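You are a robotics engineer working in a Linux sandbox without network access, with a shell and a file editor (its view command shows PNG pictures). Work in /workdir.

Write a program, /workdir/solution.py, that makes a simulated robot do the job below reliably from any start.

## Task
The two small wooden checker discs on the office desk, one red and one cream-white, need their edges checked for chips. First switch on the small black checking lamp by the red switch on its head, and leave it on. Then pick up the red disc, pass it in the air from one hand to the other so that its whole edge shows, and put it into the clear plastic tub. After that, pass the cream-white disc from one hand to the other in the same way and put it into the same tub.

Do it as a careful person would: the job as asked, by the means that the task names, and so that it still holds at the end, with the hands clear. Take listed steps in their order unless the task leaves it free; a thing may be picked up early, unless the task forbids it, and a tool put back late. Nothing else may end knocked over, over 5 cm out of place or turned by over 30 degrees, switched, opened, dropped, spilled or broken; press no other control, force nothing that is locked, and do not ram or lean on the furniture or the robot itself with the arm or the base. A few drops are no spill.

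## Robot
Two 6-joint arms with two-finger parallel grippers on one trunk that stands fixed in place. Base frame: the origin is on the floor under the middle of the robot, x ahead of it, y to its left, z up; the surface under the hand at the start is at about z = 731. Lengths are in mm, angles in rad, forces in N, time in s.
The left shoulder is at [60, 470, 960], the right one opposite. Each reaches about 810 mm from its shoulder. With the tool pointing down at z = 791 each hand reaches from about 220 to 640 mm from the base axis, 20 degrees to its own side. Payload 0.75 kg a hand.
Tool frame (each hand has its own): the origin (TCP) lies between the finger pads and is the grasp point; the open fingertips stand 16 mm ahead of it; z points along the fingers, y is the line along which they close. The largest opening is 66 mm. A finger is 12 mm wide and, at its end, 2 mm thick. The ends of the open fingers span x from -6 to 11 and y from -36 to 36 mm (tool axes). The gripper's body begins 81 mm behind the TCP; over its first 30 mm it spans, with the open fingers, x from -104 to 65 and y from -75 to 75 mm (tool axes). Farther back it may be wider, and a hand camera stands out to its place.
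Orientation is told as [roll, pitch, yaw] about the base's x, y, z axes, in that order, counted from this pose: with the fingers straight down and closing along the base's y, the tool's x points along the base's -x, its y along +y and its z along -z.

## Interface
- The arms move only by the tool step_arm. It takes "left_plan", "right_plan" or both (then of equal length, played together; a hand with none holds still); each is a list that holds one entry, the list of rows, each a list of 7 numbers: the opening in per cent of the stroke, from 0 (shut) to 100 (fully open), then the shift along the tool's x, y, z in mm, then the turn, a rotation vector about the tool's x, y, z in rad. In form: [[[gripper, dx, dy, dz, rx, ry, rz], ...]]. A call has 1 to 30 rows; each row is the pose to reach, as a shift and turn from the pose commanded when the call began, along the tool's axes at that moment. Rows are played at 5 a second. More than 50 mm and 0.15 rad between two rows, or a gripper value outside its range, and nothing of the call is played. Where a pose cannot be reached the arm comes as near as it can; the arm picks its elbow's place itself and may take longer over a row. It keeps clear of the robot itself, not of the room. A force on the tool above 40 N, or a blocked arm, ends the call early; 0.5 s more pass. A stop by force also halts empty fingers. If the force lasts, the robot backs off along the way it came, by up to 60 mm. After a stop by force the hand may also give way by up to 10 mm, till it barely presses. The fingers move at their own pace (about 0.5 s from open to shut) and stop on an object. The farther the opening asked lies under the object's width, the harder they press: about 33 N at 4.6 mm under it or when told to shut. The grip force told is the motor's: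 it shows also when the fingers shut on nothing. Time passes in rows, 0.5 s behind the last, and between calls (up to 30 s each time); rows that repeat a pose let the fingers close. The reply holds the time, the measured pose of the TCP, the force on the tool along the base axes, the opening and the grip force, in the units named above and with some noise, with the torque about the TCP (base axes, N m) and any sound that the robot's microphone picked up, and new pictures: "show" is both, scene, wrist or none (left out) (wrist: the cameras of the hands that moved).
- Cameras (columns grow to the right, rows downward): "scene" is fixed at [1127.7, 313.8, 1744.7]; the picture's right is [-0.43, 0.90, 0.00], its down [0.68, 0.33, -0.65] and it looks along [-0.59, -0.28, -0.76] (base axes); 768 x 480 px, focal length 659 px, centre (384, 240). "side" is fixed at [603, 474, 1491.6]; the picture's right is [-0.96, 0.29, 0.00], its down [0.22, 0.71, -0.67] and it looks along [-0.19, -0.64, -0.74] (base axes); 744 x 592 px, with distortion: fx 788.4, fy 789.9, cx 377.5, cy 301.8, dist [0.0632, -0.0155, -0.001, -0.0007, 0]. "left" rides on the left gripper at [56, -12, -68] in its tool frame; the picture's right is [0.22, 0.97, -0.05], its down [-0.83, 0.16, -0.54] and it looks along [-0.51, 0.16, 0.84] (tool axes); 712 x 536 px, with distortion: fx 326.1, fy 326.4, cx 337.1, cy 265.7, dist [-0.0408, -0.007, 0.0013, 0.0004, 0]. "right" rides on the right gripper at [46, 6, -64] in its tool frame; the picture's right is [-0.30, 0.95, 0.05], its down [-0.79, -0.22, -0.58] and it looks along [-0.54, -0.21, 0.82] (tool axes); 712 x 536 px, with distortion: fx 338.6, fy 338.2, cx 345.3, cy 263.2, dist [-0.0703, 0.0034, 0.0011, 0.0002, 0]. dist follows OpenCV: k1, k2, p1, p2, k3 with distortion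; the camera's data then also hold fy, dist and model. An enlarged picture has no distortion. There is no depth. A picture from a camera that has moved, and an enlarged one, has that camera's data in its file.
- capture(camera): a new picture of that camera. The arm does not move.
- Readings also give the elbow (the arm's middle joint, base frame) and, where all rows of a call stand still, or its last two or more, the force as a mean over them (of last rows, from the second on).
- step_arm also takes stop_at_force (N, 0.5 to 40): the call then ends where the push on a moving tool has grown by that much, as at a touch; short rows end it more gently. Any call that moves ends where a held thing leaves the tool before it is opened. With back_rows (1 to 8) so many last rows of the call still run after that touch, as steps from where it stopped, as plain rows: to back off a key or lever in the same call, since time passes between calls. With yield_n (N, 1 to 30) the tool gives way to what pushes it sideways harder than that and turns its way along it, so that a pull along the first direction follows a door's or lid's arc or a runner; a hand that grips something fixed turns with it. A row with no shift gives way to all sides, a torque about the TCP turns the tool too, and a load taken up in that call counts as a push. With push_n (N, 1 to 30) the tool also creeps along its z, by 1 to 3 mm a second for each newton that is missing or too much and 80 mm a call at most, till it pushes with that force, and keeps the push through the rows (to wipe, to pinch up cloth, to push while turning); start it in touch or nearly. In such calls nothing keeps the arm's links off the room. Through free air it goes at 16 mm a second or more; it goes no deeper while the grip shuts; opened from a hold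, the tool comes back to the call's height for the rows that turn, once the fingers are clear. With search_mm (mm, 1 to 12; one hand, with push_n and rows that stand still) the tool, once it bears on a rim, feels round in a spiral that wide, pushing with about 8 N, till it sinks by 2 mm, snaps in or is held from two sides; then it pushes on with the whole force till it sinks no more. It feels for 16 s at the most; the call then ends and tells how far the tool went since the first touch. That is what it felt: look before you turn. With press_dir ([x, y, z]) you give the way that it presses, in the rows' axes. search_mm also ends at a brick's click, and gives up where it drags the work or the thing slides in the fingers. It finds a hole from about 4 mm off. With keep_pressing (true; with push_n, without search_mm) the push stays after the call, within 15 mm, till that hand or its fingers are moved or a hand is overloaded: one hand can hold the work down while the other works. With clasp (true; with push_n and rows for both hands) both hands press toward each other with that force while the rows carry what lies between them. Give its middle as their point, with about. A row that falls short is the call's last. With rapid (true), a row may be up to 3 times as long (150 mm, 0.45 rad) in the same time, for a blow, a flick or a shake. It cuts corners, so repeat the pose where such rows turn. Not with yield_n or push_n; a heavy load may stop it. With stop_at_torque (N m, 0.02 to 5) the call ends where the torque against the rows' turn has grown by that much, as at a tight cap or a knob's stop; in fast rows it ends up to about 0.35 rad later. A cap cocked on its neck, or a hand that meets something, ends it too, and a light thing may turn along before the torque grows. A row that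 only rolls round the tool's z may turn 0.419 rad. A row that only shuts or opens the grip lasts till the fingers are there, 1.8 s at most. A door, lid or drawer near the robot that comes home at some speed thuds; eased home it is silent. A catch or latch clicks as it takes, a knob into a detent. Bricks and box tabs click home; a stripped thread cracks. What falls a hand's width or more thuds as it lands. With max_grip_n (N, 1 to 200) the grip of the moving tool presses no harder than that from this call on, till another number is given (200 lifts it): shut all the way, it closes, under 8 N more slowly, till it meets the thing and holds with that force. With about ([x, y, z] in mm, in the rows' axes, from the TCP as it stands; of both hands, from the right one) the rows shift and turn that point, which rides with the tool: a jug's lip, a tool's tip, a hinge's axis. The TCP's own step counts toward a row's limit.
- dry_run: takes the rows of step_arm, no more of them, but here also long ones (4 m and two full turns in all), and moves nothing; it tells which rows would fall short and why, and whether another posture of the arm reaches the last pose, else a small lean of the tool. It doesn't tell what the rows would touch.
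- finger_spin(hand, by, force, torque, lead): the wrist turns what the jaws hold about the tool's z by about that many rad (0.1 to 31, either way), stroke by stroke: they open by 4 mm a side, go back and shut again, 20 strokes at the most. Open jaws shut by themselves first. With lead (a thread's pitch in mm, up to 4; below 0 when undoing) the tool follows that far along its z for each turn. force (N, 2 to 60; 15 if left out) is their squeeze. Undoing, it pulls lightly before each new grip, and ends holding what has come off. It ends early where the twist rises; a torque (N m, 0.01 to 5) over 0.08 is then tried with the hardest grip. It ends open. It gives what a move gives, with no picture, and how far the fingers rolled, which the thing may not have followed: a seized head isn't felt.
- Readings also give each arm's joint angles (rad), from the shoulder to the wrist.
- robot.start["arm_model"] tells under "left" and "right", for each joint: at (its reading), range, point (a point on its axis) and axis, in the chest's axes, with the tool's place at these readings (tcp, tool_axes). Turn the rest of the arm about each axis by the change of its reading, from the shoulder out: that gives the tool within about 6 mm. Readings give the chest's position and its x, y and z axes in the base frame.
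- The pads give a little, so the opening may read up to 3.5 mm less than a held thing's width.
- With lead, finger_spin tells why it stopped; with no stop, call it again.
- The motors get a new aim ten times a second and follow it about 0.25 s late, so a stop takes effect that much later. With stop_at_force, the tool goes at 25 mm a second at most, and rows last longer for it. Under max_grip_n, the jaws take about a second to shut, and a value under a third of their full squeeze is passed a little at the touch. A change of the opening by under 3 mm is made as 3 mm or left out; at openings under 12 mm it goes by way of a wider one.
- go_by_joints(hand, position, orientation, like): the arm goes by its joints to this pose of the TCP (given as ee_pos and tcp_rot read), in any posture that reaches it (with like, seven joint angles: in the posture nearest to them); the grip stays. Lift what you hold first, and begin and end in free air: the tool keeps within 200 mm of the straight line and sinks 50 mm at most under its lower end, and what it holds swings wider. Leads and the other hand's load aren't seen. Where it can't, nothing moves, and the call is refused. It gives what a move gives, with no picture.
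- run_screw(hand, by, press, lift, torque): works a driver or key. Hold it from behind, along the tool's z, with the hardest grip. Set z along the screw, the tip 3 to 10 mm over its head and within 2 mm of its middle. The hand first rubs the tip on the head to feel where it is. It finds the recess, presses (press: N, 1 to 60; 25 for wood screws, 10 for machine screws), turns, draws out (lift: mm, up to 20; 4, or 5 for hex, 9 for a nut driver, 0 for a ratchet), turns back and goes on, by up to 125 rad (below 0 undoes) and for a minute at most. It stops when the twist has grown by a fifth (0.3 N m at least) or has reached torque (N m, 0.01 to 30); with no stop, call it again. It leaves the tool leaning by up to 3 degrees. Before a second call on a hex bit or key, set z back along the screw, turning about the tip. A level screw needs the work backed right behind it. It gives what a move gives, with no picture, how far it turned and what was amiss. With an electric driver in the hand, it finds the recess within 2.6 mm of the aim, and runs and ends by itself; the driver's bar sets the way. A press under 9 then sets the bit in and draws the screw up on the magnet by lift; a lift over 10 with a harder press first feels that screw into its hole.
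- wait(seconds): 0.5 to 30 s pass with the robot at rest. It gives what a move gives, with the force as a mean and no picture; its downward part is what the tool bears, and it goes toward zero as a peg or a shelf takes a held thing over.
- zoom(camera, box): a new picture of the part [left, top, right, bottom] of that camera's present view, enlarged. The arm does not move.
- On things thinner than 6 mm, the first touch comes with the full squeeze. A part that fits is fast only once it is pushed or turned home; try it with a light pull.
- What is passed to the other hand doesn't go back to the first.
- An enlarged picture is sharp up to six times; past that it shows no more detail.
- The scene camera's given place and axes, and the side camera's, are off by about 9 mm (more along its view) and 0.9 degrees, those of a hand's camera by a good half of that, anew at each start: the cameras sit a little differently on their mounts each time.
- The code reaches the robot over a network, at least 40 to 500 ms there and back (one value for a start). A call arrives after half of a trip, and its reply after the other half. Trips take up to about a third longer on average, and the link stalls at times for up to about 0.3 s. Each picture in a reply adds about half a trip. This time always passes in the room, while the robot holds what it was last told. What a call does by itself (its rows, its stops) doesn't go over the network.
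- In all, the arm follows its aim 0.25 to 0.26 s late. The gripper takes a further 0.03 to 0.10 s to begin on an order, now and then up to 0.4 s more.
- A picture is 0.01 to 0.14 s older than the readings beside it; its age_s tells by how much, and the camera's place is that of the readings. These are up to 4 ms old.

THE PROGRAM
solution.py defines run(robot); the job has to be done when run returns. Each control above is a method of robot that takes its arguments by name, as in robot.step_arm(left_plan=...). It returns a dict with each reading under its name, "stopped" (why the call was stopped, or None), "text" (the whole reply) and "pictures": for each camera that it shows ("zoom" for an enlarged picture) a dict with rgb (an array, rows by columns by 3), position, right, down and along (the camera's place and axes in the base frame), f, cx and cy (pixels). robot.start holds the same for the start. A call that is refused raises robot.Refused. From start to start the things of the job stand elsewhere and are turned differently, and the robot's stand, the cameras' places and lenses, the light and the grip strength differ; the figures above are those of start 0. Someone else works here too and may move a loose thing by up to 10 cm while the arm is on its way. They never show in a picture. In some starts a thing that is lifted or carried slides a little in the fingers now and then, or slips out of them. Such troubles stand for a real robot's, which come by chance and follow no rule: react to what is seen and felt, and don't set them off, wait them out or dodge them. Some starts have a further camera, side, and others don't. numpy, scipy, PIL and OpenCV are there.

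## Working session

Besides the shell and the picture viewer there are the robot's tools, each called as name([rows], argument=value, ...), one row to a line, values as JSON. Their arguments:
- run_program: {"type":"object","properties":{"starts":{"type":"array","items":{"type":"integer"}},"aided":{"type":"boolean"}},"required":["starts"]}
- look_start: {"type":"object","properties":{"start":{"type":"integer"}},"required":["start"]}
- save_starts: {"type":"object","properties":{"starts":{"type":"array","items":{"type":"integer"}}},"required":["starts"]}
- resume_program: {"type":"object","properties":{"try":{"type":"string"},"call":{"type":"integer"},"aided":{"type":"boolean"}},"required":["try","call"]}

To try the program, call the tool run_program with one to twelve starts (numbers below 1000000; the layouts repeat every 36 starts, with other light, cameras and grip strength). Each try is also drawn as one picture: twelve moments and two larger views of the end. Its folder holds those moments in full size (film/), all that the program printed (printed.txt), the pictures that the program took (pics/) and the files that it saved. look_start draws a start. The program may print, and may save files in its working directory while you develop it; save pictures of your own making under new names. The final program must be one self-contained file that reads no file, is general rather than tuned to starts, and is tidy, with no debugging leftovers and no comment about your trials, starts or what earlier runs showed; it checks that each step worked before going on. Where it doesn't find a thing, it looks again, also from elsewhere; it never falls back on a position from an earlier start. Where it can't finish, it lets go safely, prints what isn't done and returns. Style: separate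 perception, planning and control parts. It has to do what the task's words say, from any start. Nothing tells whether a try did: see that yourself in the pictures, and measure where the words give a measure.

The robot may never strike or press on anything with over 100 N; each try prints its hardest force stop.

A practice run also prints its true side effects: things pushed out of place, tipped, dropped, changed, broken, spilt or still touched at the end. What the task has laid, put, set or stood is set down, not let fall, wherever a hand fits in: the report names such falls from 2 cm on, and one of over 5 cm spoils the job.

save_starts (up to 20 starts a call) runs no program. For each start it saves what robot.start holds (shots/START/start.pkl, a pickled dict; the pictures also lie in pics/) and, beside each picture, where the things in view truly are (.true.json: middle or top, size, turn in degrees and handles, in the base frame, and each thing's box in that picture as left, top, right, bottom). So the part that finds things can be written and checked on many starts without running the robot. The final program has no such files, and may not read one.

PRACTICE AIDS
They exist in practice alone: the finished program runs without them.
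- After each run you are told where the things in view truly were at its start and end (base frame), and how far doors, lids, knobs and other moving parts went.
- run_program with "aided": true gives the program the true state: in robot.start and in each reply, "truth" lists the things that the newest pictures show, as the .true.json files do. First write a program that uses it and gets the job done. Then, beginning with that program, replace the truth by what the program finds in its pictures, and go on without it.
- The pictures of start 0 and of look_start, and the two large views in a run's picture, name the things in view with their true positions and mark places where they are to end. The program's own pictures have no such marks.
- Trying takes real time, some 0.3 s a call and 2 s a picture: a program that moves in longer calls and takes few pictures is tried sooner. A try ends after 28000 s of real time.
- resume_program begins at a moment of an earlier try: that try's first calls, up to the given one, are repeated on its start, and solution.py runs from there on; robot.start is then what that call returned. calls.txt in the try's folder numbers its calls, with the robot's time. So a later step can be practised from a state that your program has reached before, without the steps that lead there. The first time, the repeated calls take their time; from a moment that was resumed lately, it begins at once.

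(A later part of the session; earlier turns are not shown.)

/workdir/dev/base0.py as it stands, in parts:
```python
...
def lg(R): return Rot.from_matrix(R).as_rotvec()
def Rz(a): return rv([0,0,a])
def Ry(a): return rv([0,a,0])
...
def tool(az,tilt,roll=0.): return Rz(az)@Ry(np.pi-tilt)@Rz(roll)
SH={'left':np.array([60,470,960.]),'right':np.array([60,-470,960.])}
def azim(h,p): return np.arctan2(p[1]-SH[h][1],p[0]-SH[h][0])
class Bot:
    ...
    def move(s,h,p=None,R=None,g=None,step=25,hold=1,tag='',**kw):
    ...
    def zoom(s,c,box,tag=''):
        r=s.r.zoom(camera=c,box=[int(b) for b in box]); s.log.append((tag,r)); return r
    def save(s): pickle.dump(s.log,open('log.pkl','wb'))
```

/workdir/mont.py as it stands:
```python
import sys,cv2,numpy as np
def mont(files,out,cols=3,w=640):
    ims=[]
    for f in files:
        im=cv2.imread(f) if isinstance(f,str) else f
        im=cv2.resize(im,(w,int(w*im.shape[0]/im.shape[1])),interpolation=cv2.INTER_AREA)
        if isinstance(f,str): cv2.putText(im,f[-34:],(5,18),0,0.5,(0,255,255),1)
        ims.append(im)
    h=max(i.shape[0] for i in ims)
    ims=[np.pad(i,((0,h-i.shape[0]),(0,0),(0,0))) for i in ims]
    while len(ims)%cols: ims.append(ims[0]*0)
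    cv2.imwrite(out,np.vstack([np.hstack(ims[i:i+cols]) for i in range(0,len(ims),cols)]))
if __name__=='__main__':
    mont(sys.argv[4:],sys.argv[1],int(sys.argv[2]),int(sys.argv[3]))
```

```bash
cd /workdir; ls runs/003_start0 runs/003_start0/pics; grep -v -E "^(left_|right_|chest|clock)" runs/003_start0/printed.txt | cut -c1-420 | head -60
```

```text
runs/003_start0:
calls.txt
film
film.png
log.pkl
pics
printed.txt
solution.py

runs/003_start0/pics:
000_left.json
000_left.png
000_right.json
000_right.png
000_scene.json
000_scene.png
000_side.json
000_side.png
001_zoom.json
001_zoom.png
002_zoom.json
002_zoom.png
003_zoom.json
003_zoom.png
006_right.json
006_right.png
028_right.json
028_right.png
028_scene.json
028_scene.png
029_right.json
029_right.png
030_right.json
030_right.png
031_side.json
031_side.png
032_zoom.json
032_zoom.png
050_zoom.json
050_zoom.png
['Refused', 'start']
[{'name': 'bill lamp switch', 'centre': [610.0, -124.0, 877.0], 'handles': [[605.0, -118.0, 874.0]], 'moves': 'turns', 'axis': [0.78, 0.63, 0.0], 'pivot': [617.0, -134.0, 883.0], 'now': -25.0, 'shut_open': [-25.0, 25.0]}, {'name': 'checker', 'centre': [450.0, -137.0, 736.0], 'size': [33.0, 33.0, 9.0], 'yaw': 31.0, 'tilt': 0, 'foot_top_z': [731.0, 740.0]}, {'name': 'clear deli tub', 'centre': [620.0, 86.0, 764.0], 'si
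{'stopped': None, 'text': '1.85 times; it has an f, cx and cy of its own', '1.85 times; it has an f, cx and cy of its own': '', 'truth': [{'name': 'bill lamp switch', 'centre': [610.0, -124.0, 877.0], 'handles': [[605.0, -118.0, 874.0]], 'moves': 'turns', 'axis': [0.78, 0.63, 0.0], 'pivot': [617.0, -134.0, 883.0], 'now': -25.0, 'shut_open': [-25.0, 25.0]}, {'name': 'checker', 'centre': [450.0, -137.0, 736.0], 'size':
{'position': array([ 603. ,  474. , 1491.6]), 'right': array([-0.96,  0.29,  0.  ]), 'down': array([ 0.22,  0.71, -0.67]), 'along': array([-0.19, -0.64, -0.74]), 'f': 1461.9, 'cx': 697.6, 'cy': 187.9, 'age_s': 0.077, 'rgb': (590, 744, 3)}
{'position': array([ 309.9, -215.3, 1135.5]), 'right': array([ 0.3 ,  0.95, -0.06]), 'down': array([ 0.79, -0.21,  0.57]), 'along': array([ 0.53, -0.22, -0.82]), 'f': 639.0, 'cx': 243.3, 'cy': 327.7, 'age_s': 0.039, 'rgb': (539, 712, 3)}
 right t 1.6 cmd [ 354.5 -222.5 1070.3] err [-0.1  0.4  0. ] rot [ 0.11  0.11 -0.  ] F [-2.1, 0.0, -1.1] gap 66.0 0.0 None
right joints allow a turn about the tool's z of: [2.269, -3.665]
 left t 2.6 cmd [ 280.2   75.  1057.6] err [ 0.  -0.1 -0.5] rot [-0.   -0.    0.11] F [5.8, -11.7, 7.2] gap 66.0 0.1 None
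 right t 5.2 cmd [ 450. -137.  886.] err [-1.  -2.8  2.1] rot [-0.11  0.13 -0.27] F [-15.0, -12.3, 0.5] gap 66.0 0.1 None
 right t 6.3 cmd [ 450. -137.  886.] err [-0.7 -2.2  0.8] rot [-0.11  0.13 -0.27] F [-14.7, -12.1, -0.3] gap 66.0 0.0 None
 right t 7.3 cmd [ 455. -137.  886.] err [-0.9  0.1  2. ] rot [ 0.19 -0.22 -0.1 ] F [-16.9, -13.7, -2.1] gap 66.0 0.1 None
 right t 8.3 cmd [ 460. -137.  886.] err [-1.2  0.3  1.8] rot [ 0.11 -0.13 -0.1 ] F [-17.4, -13.3, -1.3] gap 66.0 0.0 None
 right t 9.4 cmd [ 465. -137.  886.] err [-1.9  0.6  2.3] rot [ 0.11 -0.13 -0.1 ] F [-17.5, -14.0, -2.7] gap 66.0 0.0 None
 right t 10.4 cmd [ 460. -137.  886.] err [ 1.9 -0.5 -0.5] rot [-0.07  0.09 -0.1 ] F [8.7, 7.4, 3.1] gap 66.0 0.1 None
 right t 11.4 cmd [ 455. -137.  886.] err [ 1.3 -1.7 -7.8] rot [-0.56  0.65  0.02] F [15.3, 11.4, 1.2] gap 66.0 0.1 None
 right t 12.4 cmd [ 450. -137.  886.] err [  0.4  -2.  -14.4] rot [-1.12  1.31  0.02] F [19.5, 16.1, -2.1] gap 66.0 0.1 None
 right t 13.4 cmd [ 450. -132.  886.] err [ -0.7  -4.  -13. ] rot [-0.97  1.13 -0.1 ] F [-4.7, -4.9, -6.8] gap 66.0 0.0 None
 right t 14.4 cmd [ 450. -127.  886.] err [-0.1 -3.2 -6.2] rot [-0.52  0.61 -0.1 ] F [-9.3, -9.6, -4.5] gap 66.0 0.1 None
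 right t 15.5 cmd [ 450. -132.  886.] err [ 0.2  0.8 -7.9] rot [-0.56  0.65 -0.21] F [13.2, 11.9, 1.5] gap 66.0 0.1 None
 right t 16.5 cmd [ 450. -137.  886.] err [ -0.9   0.4 -13.9] rot [-0.97  1.13 -0.1 ] F [17.5, 15.9, -0.9] gap 66.0 0.1 None
 right t 17.5 cmd [ 450. -137.  891.] err [ -1.1   0.1 -16. ] rot [-0.97  1.13 -0.1 ] F [10.1, 9.3, -4.8] gap 66.0 0.1 None
 right t 18.5 cmd [ 450. -137.  896.] err [ -2.8  -1.4 -17.7] rot [-1.3   1.53 -0.1 ] F [-2.0, -1.6, -8.5] gap 66.0 0.0 None
 right t 19.5 cmd [ 450. -137.  901.] err [ -3.2  -1.9 -18.5] rot [-1.38  1.61 -0.1 ] F [-1.6, -1.4, -8.5] gap 66.0 0.1 None
 right t 20.7 cmd [ 450. -137.  896.] err [ -2.5  -1.2 -13.4] rot [-1.15  1.35 -0.1 ] F [6.7, 7.3, -4.2] gap 66.0 0.0 None
 right t 21.7 cmd [ 450. -137.  891.] err [-0.4  0.6 -8.6] rot [-0.63  0.74 -0.1 ] F [14.1, 12.9, 0.3] gap 66.0 0.0 None
 right t 22.7 cmd [ 450. -137.  886.] err [ 0.8  1.6 -4.4] rot [-0.33  0.39 -0.1 ] F [12.3, 9.2, 1.9] gap 66.0 0.0 None
 right t 24.4 cmd [ 450. -137.  796.] err [1.9 2.7 6.5] rot [ 0.45 -0.52 -0.1 ] F [3.7, 3.6, 4.5] gap 66.0 0.0 None
 right t 26.1 cmd [ 450. -137.  796.] err [1.7 2.2 5.5] rot [ 0.28 -0.51 -0.1 ] F [1.7, 1.8, 4.4] gap 33.0 0.0 None
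 right t 27.7 cmd [ 450. -137.  796.] err [1.8 2.  5.3] rot [ 0.28 -0.51 -0.1 ] F [-2.8, -2.8, 4.9] gap 0.0 25.6 None
 right t 29.4 cmd [ 450. -177.  796.] err [ -3.3  -0.4 -13.4] rot [-1.11  1.31 -0.16] F [16.6, 12.3, -6.3] gap 0.0 25.7 None
 right t 30.4 cmd [ 450. -177.  776.] err [2.5 3.8 5.6] rot [ 0.24 -0.55 -0.1 ] F [3.6, 3.7, 4.5] gap 0.0 25.5 None
 right t 31.4 cmd [ 450. -177.  772.] err [2.4 3.8 6. ] rot [ 0.32 -0.63 -0.1 ] F [3.3, 3.5, 5.1] gap 0.0 26.2 None
 right t 32.4 cmd [ 450. -177.  768.] err [2.  3.4 5.8] rot [ 0.29 -0.43 -0.1 ] F [-0.1, 1.1, 4.0] gap 0.0 25.8 None
 right t 33.4 cmd [ 450. -177.  764.] err [2.  3.5 6.5] rot [ 0.29 -0.43 -0.1 ] F [1.1, 1.6, 4.9] gap 0.0 25.9 None
 right t 34.4 cmd [ 450. -177.  760.] err [2.2 3.8 6.7] rot [ 0.24 -0.55 -0.1 ] F [2.2, 2.5, 5.5] gap 0.0 25.8 None
 right t 35.4 cmd [ 450. -177.  756.] err [2.1 3.6 5.9] rot [ 0.33 -0.47 -0.1 ] F [0.8, 1.6, 5.1] gap 0.0 25.7 None
 right t 36.4 cmd [ 450. -177.  752.] err [2.3 3.6 6.3] rot [ 0.33 -0.47 -0.1 ] F [2.0, 2.8, 4.3] gap 0.0 25.7 None
 right t 37.5 cmd [ 450. -177.  748.] err [1.9 3.5 6.4] rot [ 0.29 -0.43 -0.1 ] F [1.4, 0.2, 5.4] gap 0.0 25.8 None
 right t 38.5 cmd [ 450. -177.  744.] err [2.1 3.6 6.1] rot [ 0.29 -0.43 -0.1 ] F [1.2, 1.6, 4.2] gap 0.0 26.4 None
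 right t 39.5 cmd [ 450. -177.  740.] err [2.3 3.7 7.7] rot [ 0.33 -0.47 -0.1 ] F [1.4, 1.9, 7.2] gap 0.0 25.7 None
 right t 40.5 cmd [ 450. -177.  736.] err [ 2.4  3.7 11.6] rot [ 0.32 -0.63 -0.1 ] F [-5.9, -4.1, 14.2] gap 0.0 26.6 None
 right t 41.6 cmd [ 450. -177.  732.] err [ 2.5  3.7 15.5] rot [ 0.32 -0.63 -0.1 ] F [-7.9, -4.9, 21.2] gap 0.0 25.6 None
 right t 42.6 cmd [ 450. -177.  728.] err [ 2.6  3.7 19.5] rot [ 0.32 -0.63 -0.1 ] F [-12.3, -9.4, 26.3] gap 0.0 26.1 None
right joints allow a turn about the tool's z of: [3.142, -2.967]
 right t 44.4 cmd [ 450. -177.  796.] err [ -3.5  -0.9 -14.3] rot [-0.89  1.05 -0.16] F [9.6, 7.6, -7.5] gap 0.0 25.7 None
 right t 45.9 cmd [ 450. -177.  726.] err [-0.8  1.6 55.6] rot [-0.19  0.22 -0.16] F [4.9, 4.4, -0.7] gap 0.0 26.6 stopped in row 5 (right hand): the force on the tool changed by as much as was asked; the commanded pose now lies on the row's line, as far along as the tool got
right joints allow a turn about the tool's z of: [3.142, -2.967]
stopped in row 5 (right hand): the force on the tool changed by as much as was asked; the commanded pose now lies on the row's line, as far along as the tool got
 right t 46.9 cmd [ 450. -177.  726.] err [-0.8  1.5 55.6] rot [-0.19  0.22 -0.1 ] F [3.8, 3.9, -1.6] gap 0.0 25.8 None
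```

```bash
cd /workdir; P=runs/003_start0/pics; python3 mont.py /tmp/m1.png 3 660 $P/001_zoom.png $P/002_zoom.png $P/003_zoom.png $P/028_right.png $P/029_right.png $P/030_right.png $P/031_side.png $P/032_zoom.png $P/050_zoom.png; cat runs/003_start0/calls.txt | head -8 | cut -c1-300
```

```text
1 0.2 s zoom
2 0.3 s zoom
3 0.5 s zoom
4 1.6 s step_arm
5 2.6 s step_arm
6 5.2 s step_arm
7 6.3 s step_arm
8 7.3 s step_arm
```

View /tmp/m1.png

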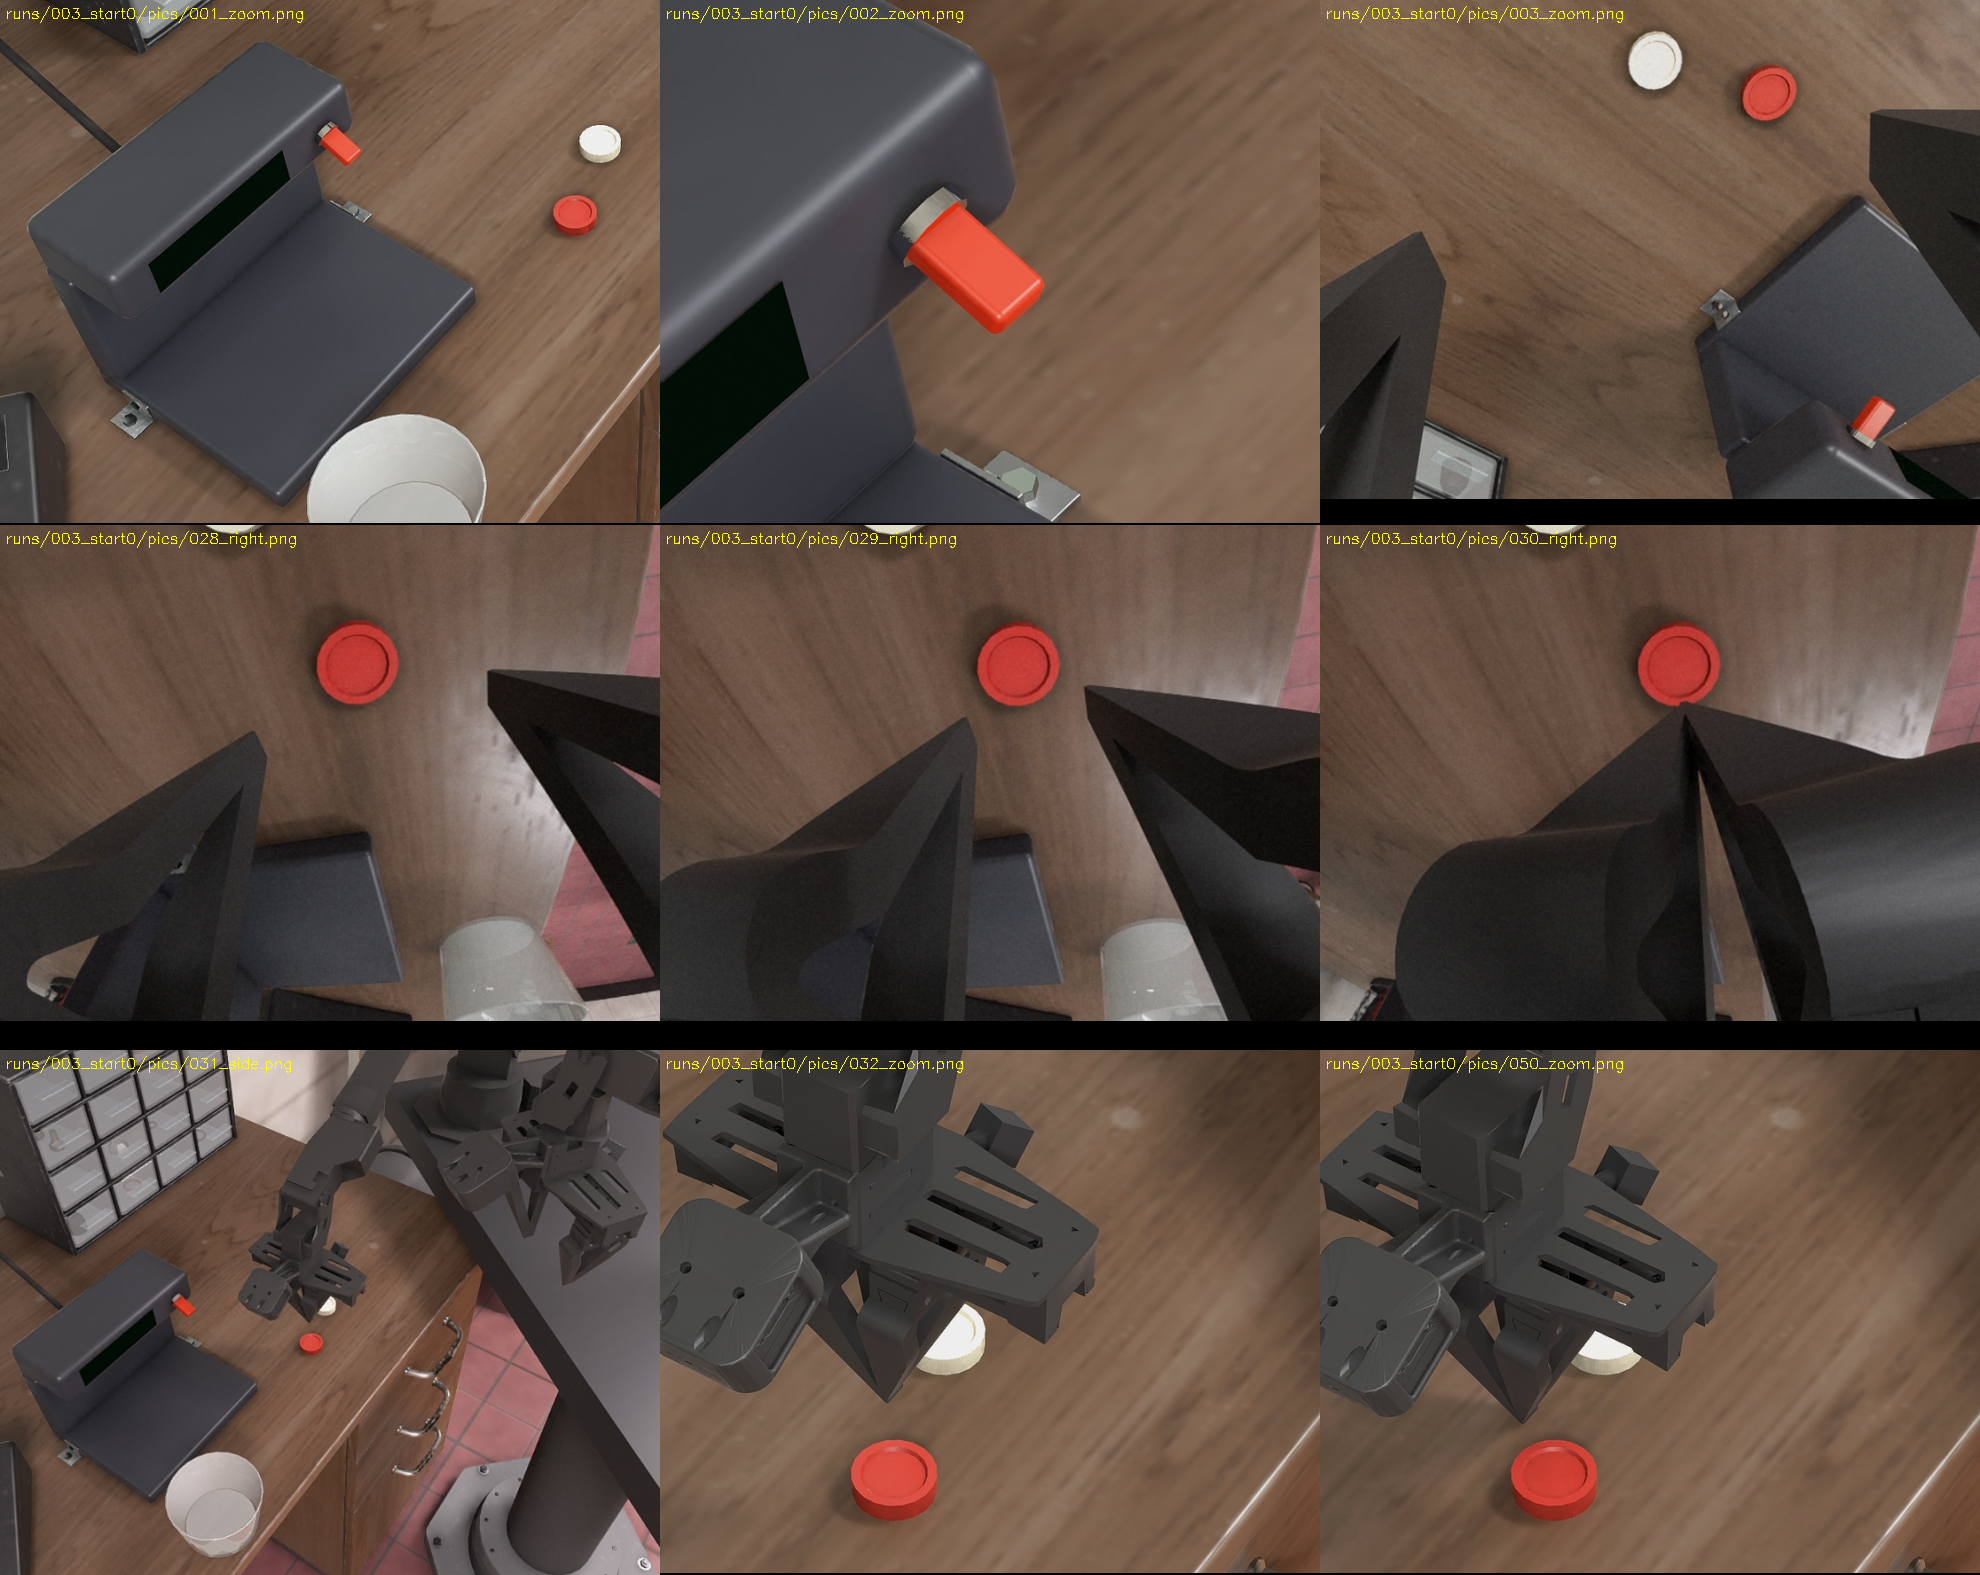

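```bash
cd /workdir && cat >> dev/base0.py <<'E'
SG={'left':-1,'right':1}
UP=np.hypot(300,60); BEND=np.arctan2(60,300)
def fk(h,q):
    s=SG[h]; A=Rz(s*q[0]); e=SH[h]+A@Ry(q[1])@[60,0,300]
    B=A@Ry(q[1]+q[2]); w=e+B@[0,0,300]
    R=B@Rz(s*q[3])@Ry(q[4])@Rz(s*q[5])
    return w+R[:,2]*199.8,R
def ik(h,p,R):
    s=SG[h]; w=p-R[:,2]*199.8-SH[h]
    a=np.arctan2(w[1],w[0]); r=np.hypot(w[0],w[1]); d=np.linalg.norm(w)
    if d>UP+300: return None
    q1=np.arctan2(r,w[2])-np.arccos((UP**2+d*d-300**2)/(2*UP*d))-BEND
    q2=np.pi-np.arccos((UP**2+300**2-d*d)/(2*UP*300))+BEND
    M=(Rz(a)@Ry(q1+q2)).T@R
    return np.array([s*a,q1,q2,s*np.arctan2(M[1,2],M[0,2]),np.arccos(M[2,2]),s*np.arctan2(M[2,1],-M[2,0])])
def qm(L,h): return np.delete(np.array(L[h+'_joint angles']),2)
E
cat > dev/e2.py <<'E'
def run(robot):
    b=Bot(robot); rng=np.random.default_rng(1)
    ch=[np.array(o['centre']) for o in robot.start['truth'] if o['name']=='checker']
    cm=[]
    for h in ('right','left'):
        home=b.cmd[h]
        if h=='right':
            b.move('left',[330,300,1050],tool(-0.5,0)); 
        for k in range(20):
            while True:
                if h=='right':
                    p=np.array([370,-260,900])+rng.uniform(-1,1,3)*[40,60,60]
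                    R=tool(azim(h,p)+rng.uniform(-.3,.8),rng.uniform(0,.8),rng.uniform(-1,1)*(k>6))
                else:
                    p=np.array([380,-140,920])+rng.uniform(-1,1,3)*[30,60,40]
                    R=tool(azim(h,p)+rng.uniform(-.3,.1),rng.uniform(0.5,1.4),rng.uniform(-1.6,1.6)*(k>6))
                q=ik(h,p,R)
                if q is not None and q[4]>.25 and abs(q[3])<1.3 and q[2]>.5 and np.linalg.norm(lg(b.cmd[h][1].T@R))<2: break
            b.move(h,p,R,hold=3,show='wrist',tag='view'); cm.append((h,q,qm(b.last,h)))
            print('   dq',(q-qm(b.last,h))*1000)
            if k==0:
                b.zoom(h,[150,90,570,406],'f100')
                b.move(h,g=20,hold=4,show='wrist',tag='g20'); b.zoom(h,[150,90,570,406],'f20'); b.move(h,g=100,hold=4)
        b.move(h,[330,-450,1050] if h=='right' else home[0],tool(0,0))
    b.save(); pickle.dump(cm,open('cm.pkl','wb'))
E
cat dev/base0.py dev/e2.py > solution.py; python3 -c "
exec(open('dev/base0.py').read())
for i in range(5):
  s=pickle.load(open(f'shots/{i}/start.pkl','rb'))
  for h in SH:
    m=s['arm_model'][h]; q=np.delete(m['at'],2); p,R=fk(h,q); print(p-[0,0,960]-m['tcp'], lg(R@np.array(m['tool_axes']))*1000, (ik(h,p,R)-q)*1000, p-s[h+'_ee_pos'])
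"
```

```text
[ 0.09 -0.31 -0.15] [ 0.06  0.81 -0.79] [ 0.  0. -0. -0.  0.  0.] [-0.01 -0.31 -0.05]
[ 0.31  0.28 -0.06] [0.07 0.7  0.69] [ 0. -0.  0. -0.  0.  0.] [0.41 0.48 0.04]
[ 0.2  -0.32 -0.22] [-0.02  0.79 -0.89] [ 0.  0. -0.  0.  0.  0.] [ 0.3  -0.32 -0.22]
[ 0.26  0.42 -0.17] [0.13 0.81 0.82] [ 0.  0. -0. -0.  0.  0.] [ 0.36  0.32 -0.07]
[ 0.33 -0.02  0.12] [-0.09  0.82 -0.84] [-0.  0.  0. -0.  0. -0.] [0.33 0.18 0.22]
[ 0.44 -0.05  0.04] [-0.    0.65  0.65] [ 0.  0. -0.  0.  0.  0.] [ 0.54 -0.15  0.04]
[ 0.09 -0.32 -0.32] [-0.02  0.87 -0.8 ] [ 0.  0. -0. -0.  0.  0.] [-0.11 -0.42 -0.12]
[ 0.38  0.17 -0.04] [0.   0.86 0.67] [-0. -0.  0.  0.  0. -0.] [ 0.38  0.07 -0.24]
[ 0.27 -0.41 -0.12] [-0.14  0.69 -0.86] [ 0.  0. -0.  0.  0.  0.] [ 0.07 -0.41 -0.12]
[ 0.27  0.32 -0.19] [0.09 0.67 0.77] [ 0. -0.  0.  0. -0. -0.] [ 0.37  0.42 -0.39]
```

run_program(starts=[7,13,10], aided=true)

```text
start 7: the program ran to its end; ended at 127 s after 51 calls; force stops 0; side effects: none; picture: runs/004_start7/film.png
truly, at the start (base frame, mm): bill lamp switch middle [622.0, -51.0, 876.0], turned to -25.0 degrees (shut -25.0, open 25.0); checker middle [508.0, -240.0, 735.0], turned -127.0 degrees; clear deli tub middle [699.0, 264.0, 763.0], turned -140.0 degrees; checker middle [572.0, -87.0, 735.0], turned 168.0 degrees
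truly, at the end (base frame, mm): bill lamp switch middle [622.0, -51.0, 876.0], turned to -25.0 degrees (shut -25.0, open 25.0); checker middle [508.0, -240.0, 735.0], turned -127.0 degrees; clear deli tub middle [699.0, 264.0, 763.0], turned -140.0 degrees; checker middle [572.0, -87.0, 735.0], turned 168.0 degrees; spare knob middle [662.0, -528.0, 973.0], turned -157.0 degrees; top right spares cabinet drawer middle [624.0, -626.0, 978.0], slid to 0.0 (shut 0.0, open 125.0); rubber foot middle [610.0, -612.0, 896.0], turned -102.0 degrees; second right spares cabinet drawer middle [624.0, -626.0, 905.0], slid to 0.0 (shut 0.0, open 125.0); top third spares cabinet drawer middle [691.0, -556.0, 978.0], slid to 0.0 (shut 0.0, open 125.0); spare knob middle [693.0, -558.0, 973.0], turned -101.0 degrees; rubber foot middle [642.0, -642.0, 896.0], turned -165.0 degrees; second third spares cabinet drawer middle [691.0, -556.0, 905.0], slid to 0.0 (shut 0.0, open 125.0); third right spares cabinet drawer middle [624.0, -626.0, 832.0], slid to 0.0 (shut 0.0, open 125.0); tap washer middle [676.0, -542.0, 817.0], turned 153.0 degrees; third third spares cabinet drawer middle [691.0, -556.0, 832.0], slid to 0.0 (shut 0.0, open 125.0); top second spares cabinet drawer middle [758.0, -485.0, 978.0], slid to 0.0 (shut 0.0, open 125.0)
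truly, parts that move: bill lamp switch turns from -25 (shut) to 25 (open) degrees: -25 at the start, -25 to -25 on the way, -25 at the end; top office desk drawer slides from 0 (shut) to 525 (open) mm: 0 at the start, 0 to 0 on the way, 0 at the end; second third spares cabinet drawer slides from 0 (shut) to 125 (open) mm: 0 at the start, 0 to 0 on the way, 0 at the end; third third spares cabinet drawer slides from 0 (shut) to 125 (open) mm: 0 at the start, 0 to 0 on the way, 0 at the end; top third spares cabinet drawer slides from 0 (shut) to 125 (open) mm: 0 at the start, 0 to 0 on the way, 0 at the end; second second spares cabinet drawer slides from 0 (shut) to 125 (open) mm: 0 at the start, 0 to 0 on the way, 0 at the end; second right spares cabinet drawer slides from 0 (shut) to 125 (open) mm: 0 at the start, 0 to 0 on the way, 0 at the end; top right spares cabinet drawer slides from 0 (shut) to 125 (open) mm: 0 at the start, 0 to 0 on the way, 0 at the end
iew left t 90.1 cmd [ 357.09 -156.77  887.49] err [-2.09  0.17  2.31] rot [ 0.19 -0.34 -0.23] F [-11.1, 21.5, 0.1] gap 66.0 0.0 None
   dq [-3.21  4.56  0.61  6.36 -5.7  -1.21]
view left t 93.0 cmd [ 367.3  -188.27  939.28] err [  2.5    0.27 -16.08] rot [1.18 0.68 0.15] F [10.7, -16.9, -1.0] gap 66.0 0.0 None
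   dq [  4.64 -30.39  17.29  -5.02  -9.91   3.04]
view left t 95.5 cmd [ 375.77 -117.78  892.51] err [-0.67  0.18  2.59] rot [-0.    0.08  0.05] F [-14.1, 25.6, -1.6] gap 66.0 0.1 None
   dq [ 0.59  2.85  3.11 -1.96 -7.36  1.12]
view left t 97.7 cmd [ 362.99 -150.24  917.06] err [  1.31   3.54 -22.66] rot [ 1.71  0.88 -0.36] F [13.4, -25.9, -2.8] gap 66.0 0.1 None
   dq [  6.22 -32.89  -2.22 -19.81   1.67  25.27]
view left t 99.5 cmd [ 357.93 -153.59  907.14] err [  1.37   3.79 -22.34] rot [2.1  1.04 0.26] F [10.2, -23.8, -5.1] gap 66.0 0.0 None
   dq [  5.31 -33.21   7.48  -6.81 -14.43   8.05]
view left t 101.5 cmd [ 405.61 -125.32  889.34] err [-3.11  1.12 -4.34] rot [0.31 0.28 0.19] F [-5.2, 5.1, 1.0] gap 66.0 0.1 None
   dq [ -3.94   0.2  -11.86   3.47   7.71  -5.28]
view left t 103.8 cmd [388.74 -86.37 907.95] err [ -0.44   3.47 -24.75] rot [2.08 1.19 0.06] F [0.6, 1.1, -8.7] gap 66.0 0.1 None
   dq [  2.53 -39.65   0.52  -1.85  -3.14   3.55]
view left t 107.8 cmd [ 366.63 -133.96  924.59] err [ -2.93   1.86 -17.69] rot [ 1.56  0.8  -0.17] F [4.8, -9.6, -2.8] gap 66.0 0.0 None
   dq [ -1.49 -23.34  -3.44   4.9   -4.45  -2.68]
view left t 109.6 cmd [ 408.   -145.03  947.  ] err [-1.1   2.03  1.5 ] rot [ 0.12  0.05 -0.04] F [-16.1, 21.3, -2.2] gap 66.0 0.1 None
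   dq [  0.08   9.95 -12.18  -1.62   0.25   4.35]
view left t 112.6 cmd [ 366.31 -130.84  944.44] err [  2.59   1.64 -22.24] rot [1.57 1.06 0.33] F [14.8, -23.8, -1.4] gap 66.0 0.1 None
   dq [  5.73 -37.72   7.34  -0.14  -2.69  -2.91]
view left t 115.9 cmd [ 361.8  -170.78  919.52] err [ 1.5  -0.32  7.38] rot [-0.4  -0.24 -0.04] F [3.1, -3.8, 5.8] gap 66.0 0.0 None
   dq [ 3.04  5.04  9.62  1.4  -9.44 -0.03]
view left t 118.2 cmd [ 359.64 -146.97  915.15] err [  0.86   1.67 -20.35] rot [1.44 0.82 0.02] F [11.3, -22.3, -3.9] gap 66.0 0.0 None
   dq [  2.61 -34.17   8.01  -4.8   -3.19   7.42]
view left t 121.4 cmd [ 362.23 -157.6   923.47] err [1.47 1.9  2.03] rot [-0.14  0.01  0.18] F [-14.0, 28.2, -3.2] gap 66.0 0.0 None
   dq [  2.75   8.63 -12.11  -0.8    4.85   1.  ]
 left t 127.2 cmd [ 330.  300. 1050.] err [ 2.  -1.7 -2.5] rot [ 0.    0.74 -0.29] F [10.3, -7.9, 2.4] gap 66.0 0.1 None

start 13: the program ran to its end; ended at 115 s after 51 calls; force stops 0; side effects: none; picture: runs/004_start13/film.png
truly, at the start (base frame, mm): bill lamp switch middle [621.0, -71.0, 885.0], turned to -25.0 degrees (shut -25.0, open 25.0); checker middle [298.0, -127.0, 744.0], turned -86.0 degrees; clear deli tub middle [673.0, 173.0, 773.0], turned -132.0 degrees; checker middle [562.0, -206.0, 744.0], turned -44.0 degrees; top office desk drawer middle [421.0, -318.0, 609.0], slid to 0.0 (shut 0.0, open 525.0)
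truly, at the end (base frame, mm): bill lamp switch middle [621.0, -71.0, 885.0], turned to -25.0 degrees (shut -25.0, open 25.0); checker middle [298.0, -127.0, 744.0], turned -86.0 degrees; clear deli tub middle [673.0, 173.0, 773.0], turned -132.0 degrees; checker middle [562.0, -206.0, 744.0], turned -44.0 degrees; spare knob middle [624.0, -562.0, 982.0], turned -159.0 degrees; top right spares cabinet drawer middle [589.0, -645.0, 987.0], slid to 0.0 (shut 0.0, open 125.0); rubber foot middle [576.0, -630.0, 905.0], turned -106.0 degrees; second right spares cabinet drawer middle [589.0, -645.0, 914.0], slid to 0.0 (shut 0.0, open 125.0); top third spares cabinet drawer middle [660.0, -579.0, 987.0], slid to 0.0 (shut 0.0, open 125.0); spare knob middle [662.0, -581.0, 982.0], turned -104.0 degrees; rubber foot middle [606.0, -661.0, 905.0], turned -168.0 degrees; second third spares cabinet drawer middle [660.0, -579.0, 914.0], slid to 0.0 (shut 0.0, open 125.0); third right spares cabinet drawer middle [589.0, -645.0, 841.0], slid to 0.0 (shut 0.0, open 125.0); spare knob middle [690.0, -611.0, 982.0], turned 172.0 degrees; tap washer middle [646.0, -564.0, 826.0], turned 149.0 degrees; third third spares cabinet drawer middle [660.0, -579.0, 841.0], slid to 0.0 (shut 0.0, open 125.0)
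truly, parts that move: bill lamp switch turns from -25 (shut) to 25 (open) degrees: -25 at the start, -25 to -25 on the way, -25 at the end; top office desk drawer slides from 0 (shut) to 525 (open) mm: 0 at the start, 0 to 0 on the way, 0 at the end; middle office desk drawer slides from 0 (shut) to 525 (open) mm: 0 at the start, 0 to 0 on the way, 0 at the end; second third spares cabinet drawer slides from 0 (shut) to 125 (open) mm: 0 at the start, 0 to 0 on the way, 0 at the end; third third spares cabinet drawer slides from 0 (shut) to 125 (open) mm: 0 at the start, 0 to 0 on the way, 0 at the end; second second spares cabinet drawer slides from 0 (shut) to 125 (open) mm: 0 at the start, 0 to 0 on the way, 0 at the end; top third spares cabinet drawer slides from 0 (shut) to 125 (open) mm: 0 at the start, 0 to 0 on the way, 0 at the end; second right spares cabinet drawer slides from 0 (shut) to 125 (open) mm: 0 at the start, 0 to 0 on the way, 0 at the end
4  22.53 -13.92 -18.01]
view left t 80.7 cmd [ 357.09 -156.77  887.49] err [-0.89 -0.23  3.31] rot [-0.   -0.28 -0.28] F [-7.1, 12.9, 1.8] gap 66.0 0.0 None
   dq [-1.21  2.56  3.61  2.36 -5.7   2.79]
view left t 83.3 cmd [ 367.3  -188.27  939.28] err [  1.     1.17 -18.18] rot [1.92 0.65 0.03] F [4.6, -6.6, -2.8] gap 66.0 0.2 None
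   dq [  0.64 -28.39  12.29  10.98 -17.91  -5.96]
view left t 85.5 cmd [ 375.77 -117.78  892.51] err [-0.47 -1.12  3.59] rot [-0.23 -0.3   0.25] F [-10.3, 18.1, -2.0] gap 66.0 0.1 None
   dq [-3.41  0.85  5.11  6.04 -0.36 -5.88]
view left t 87.5 cmd [ 362.99 -150.24  917.06] err [  1.01   1.74 -22.86] rot [2.15 0.79 0.05] F [13.7, -26.9, -1.9] gap 66.0 0.0 None
   dq [  1.22 -40.89  16.78   1.19 -14.33   4.27]
view left t 89.0 cmd [ 357.93 -153.59  907.14] err [  0.77   2.39 -22.64] rot [2.   1.   0.24] F [10.9, -22.9, -4.3] gap 66.0 0.0 None
   dq [  3.31 -39.21  12.48  -2.81 -12.43   2.05]
view left t 90.8 cmd [ 405.61 -125.32  889.34] err [-1.01 -0.38 -4.14] rot [0.16 0.09 0.27] F [5.5, -8.4, -1.4] gap 66.0 0.1 None
   dq [-3.94 -8.8   0.14 -0.53  7.71 -2.28]
view left t 93.0 cmd [388.74 -86.37 907.95] err [ -0.44   3.27 -22.85] rot [1.98 1.07 0.15] F [-1.0, 3.0, -7.0] gap 66.0 0.2 None
   dq [  2.53 -35.65   2.52  -1.85  -5.14   3.55]
view left t 96.7 cmd [ 366.63 -133.96  924.59] err [ -2.33   0.86 -17.59] rot [ 1.73  0.72 -0.2 ] F [4.1, -8.6, -2.1] gap 66.0 0.2 None
   dq [ -3.49 -28.34   6.56  14.9  -12.45  -9.68]
view left t 98.3 cmd [ 408.   -145.03  947.  ] err [-2.   -0.57  2.8 ] rot [ 0.11 -0.23  0.03] F [-18.0, 24.2, -2.1] gap 66.0 0.1 None
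   dq [-4.92  3.95  1.82 12.38 -3.75 -9.65]
view left t 100.9 cmd [ 366.31 -130.84  944.44] err [  0.69   0.94 -22.94] rot [1.96 0.94 0.25] F [15.9, -24.7, -1.0] gap 66.0 0.1 None
   dq [ -0.27 -39.72  10.34  11.86  -7.69 -11.91]
view left t 103.9 cmd [ 361.8  -170.78  919.52] err [1.1  1.28 2.78] rot [ 0.29 -0.22  0.16] F [-8.7, 18.0, 1.9] gap 66.0 0.1 None
   dq [  1.04   3.04   4.62  15.4  -11.44 -12.03]
view left t 105.9 cmd [ 359.64 -146.97  915.15] err [  1.56  -0.03 -20.25] rot [1.42 0.79 0.46] F [12.0, -21.5, -5.7] gap 66.0 0.0 None
   dq [  0.61 -39.17  16.01  13.2   -5.19 -17.58]
view left t 108.9 cmd [ 362.23 -157.6   923.47] err [1.97 1.   2.83] rot [-0.08 -0.15  0.12] F [-3.4, 6.1, 0.9] gap 66.0 0.0 None
   dq [ 2.75 -0.37  8.89  3.2  -7.15  1.  ]
 left t 114.5 cmd [ 330.  300. 1050.] err [ 2.  -2.  -2.7] rot [-0.06  0.34 -0.4 ] F [11.0, -8.3, 2.6] gap 66.0 0.1 None

start 10: the program ran to its end; ended at 139 s after 51 calls; force stops 0; side effects: none; picture: runs/004_start10/film.png
truly, at the start (base frame, mm): bill lamp switch middle [589.0, -62.0, 873.0], turned to -25.0 degrees (shut -25.0, open 25.0); checker middle [437.0, -260.0, 731.0], turned 50.0 degrees; clear deli tub middle [626.0, 159.0, 761.0], turned 23.0 degrees; checker middle [467.0, -164.0, 731.0], turned -100.0 degrees
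truly, at the end (base frame, mm): bill lamp switch middle [589.0, -62.0, 873.0], turned to -25.0 degrees (shut -25.0, open 25.0); checker middle [437.0, -260.0, 731.0], turned 50.0 degrees; clear deli tub middle [626.0, 159.0, 761.0], turned 23.0 degrees; checker middle [467.0, -164.0, 731.0], turned -100.0 degrees; top right spares cabinet drawer middle [568.0, -636.0, 974.0], slid to 0.0 (shut 0.0, open 125.0); spare knob middle [622.0, -526.0, 969.0], turned -159.0 degrees; rubber foot middle [554.0, -622.0, 892.0], turned -105.0 degrees; second right spares cabinet drawer middle [568.0, -636.0, 901.0], slid to 0.0 (shut 0.0, open 125.0); top third spares cabinet drawer middle [637.0, -569.0, 974.0], slid to 0.0 (shut 0.0, open 125.0); spare knob middle [639.0, -571.0, 969.0], turned -103.0 degrees; second third spares cabinet drawer middle [637.0, -569.0, 901.0], slid to 0.0 (shut 0.0, open 125.0); rubber foot middle [585.0, -653.0, 892.0], turned -167.0 degrees; third right spares cabinet drawer middle [568.0, -636.0, 828.0], slid to 0.0 (shut 0.0, open 125.0); spare knob middle [668.0, -600.0, 969.0], turned 173.0 degrees; top second spares cabinet drawer middle [707.0, -501.0, 974.0], slid to 0.0 (shut 0.0, open 125.0); tap washer middle [623.0, -554.0, 813.0], turned -30.0 degrees
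truly, parts that move: bill lamp switch turns from -25 (shut) to 25 (open) degrees: -25 at the start, -25 to -25 on the way, -25 at the end; top office desk drawer slides from 0 (shut) to 525 (open) mm: 0 at the start, 0 to 0 on the way, 0 at the end; third second spares cabinet drawer slides from 0 (shut) to 125 (open) mm: 0 at the start, 0 to 0 on the way, 0 at the end; second second spares cabinet drawer slides from 0 (shut) to 125 (open) mm: 0 at the start, 0 to 0 on the way, 0 at the end; third third spares cabinet drawer slides from 0 (shut) to 125 (open) mm: 0 at the start, 0 to 0 on the way, 0 at the end; second third spares cabinet drawer slides from 0 (shut) to 125 (open) mm: 0 at the start, 0 to 0 on the way, 0 at the end; middle office desk drawer slides from 0 (shut) to 525 (open) mm: 0 at the start, 0 to 0 on the way, 0 at the end; top third spares cabinet drawer slides from 0 (shut) to 125 (open) mm: 0 at the start, 0 to 0 on the way, 0 at the end
 98.4 cmd [ 357.09 -156.77  887.49] err [-0.89 -0.03  2.81] rot [ 0.05 -0.12  0.01] F [-5.9, 10.4, 2.3] gap 65.9 0.1 None
   dq [-3.21  2.56  3.61  6.36 -5.7  -6.21]
view left t 101.5 cmd [ 367.3  -188.27  939.28] err [  0.6    0.37 -17.18] rot [1.71 0.39 0.07] F [7.0, -10.5, -1.7] gap 65.9 0.0 None
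   dq [ -0.36 -30.39  14.29  24.98 -12.91 -19.96]
view left t 104.2 cmd [ 375.77 -117.78  892.51] err [-2.17  0.88  2.59] rot [ 0.16 -0.24 -0.05] F [-16.7, 26.5, -2.8] gap 65.9 0.2 None
   dq [ -3.41   9.85 -10.89   6.04   1.64  -2.88]
view left t 106.7 cmd [ 362.99 -150.24  917.06] err [  0.41   1.54 -22.16] rot [ 2.25  0.84 -0.23] F [11.9, -26.1, -2.7] gap 65.9 0.0 None
   dq [  3.22 -40.89  20.78  -5.81 -17.33  14.27]
view left t 108.8 cmd [ 357.93 -153.59  907.14] err [  1.37   2.09 -23.04] rot [2.02 0.77 0.47] F [7.8, -16.5, -5.3] gap 65.9 0.1 None
   dq [  1.31 -40.21  14.48   9.19 -12.43  -9.95]
view left t 111.1 cmd [ 405.61 -125.32  889.34] err [ 0.49 -0.98 -2.54] rot [ 0.14 -0.2   0.03] F [1.4, -4.1, 0.0] gap 65.9 0.0 None
   dq [  0.06 -10.8    9.14   4.47   3.71  -0.28]
view left t 113.6 cmd [388.74 -86.37 907.95] err [  0.26   3.57 -22.45] rot [ 2.1   1.02 -0.16] F [-1.9, 4.2, -9.2] gap 65.9 0.1 None
   dq [  2.53 -37.65   5.52   0.15  -8.14   8.55]
view left t 117.9 cmd [ 366.63 -133.96  924.59] err [ -2.23   1.46 -16.49] rot [ 1.62  0.64 -0.12] F [2.7, -4.7, -2.6] gap 65.9 0.1 None
   dq [ -3.49 -23.34  -0.44  14.9   -5.45 -12.68]
view left t 120.0 cmd [ 408.   -145.03  947.  ] err [-1.2   1.03  1.6 ] rot [ 0.04 -0.49  0.15] F [-17.6, 24.1, -2.4] gap 65.9 0.0 None
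   dq [ -2.92   9.95 -16.18  10.38  12.25  -2.65]
view left t 123.0 cmd [ 366.31 -130.84  944.44] err [  0.89   1.04 -19.54] rot [1.8  0.95 0.29] F [15.4, -25.7, -0.6] gap 65.9 0.0 None
   dq [  1.73 -36.72  14.34  11.86 -14.69 -11.91]
view left t 126.5 cmd [ 361.8  -170.78  919.52] err [1.   1.68 3.28] rot [ 0.34 -0.14  0.07] F [-2.3, 4.7, 3.4] gap 65.9 0.0 None
   dq [  3.04   5.04   1.62  12.4  -11.44  -7.03]
view left t 129.0 cmd [ 359.64 -146.97  915.15] err [  1.76   1.17 -20.35] rot [1.53 0.75 0.29] F [12.3, -22.2, -4.8] gap 65.9 0.0 None
   dq [  2.61 -36.17  13.01   6.2   -5.19  -6.58]
view left t 132.5 cmd [ 362.23 -157.6   923.47] err [1.77 0.9  2.03] rot [-0.05 -0.51  0.13] F [-15.3, 30.6, -4.2] gap 65.9 0.0 None
   dq [ 0.75  3.63 -3.11  8.2   3.85  1.  ]
 left t 138.6 cmd [ 330.  300. 1050.] err [ 1.3 -2.3 -2.3] rot [-0.17  0.29 -0.4 ] F [8.3, -6.5, 0.8] gap 65.9 0.1 None
```

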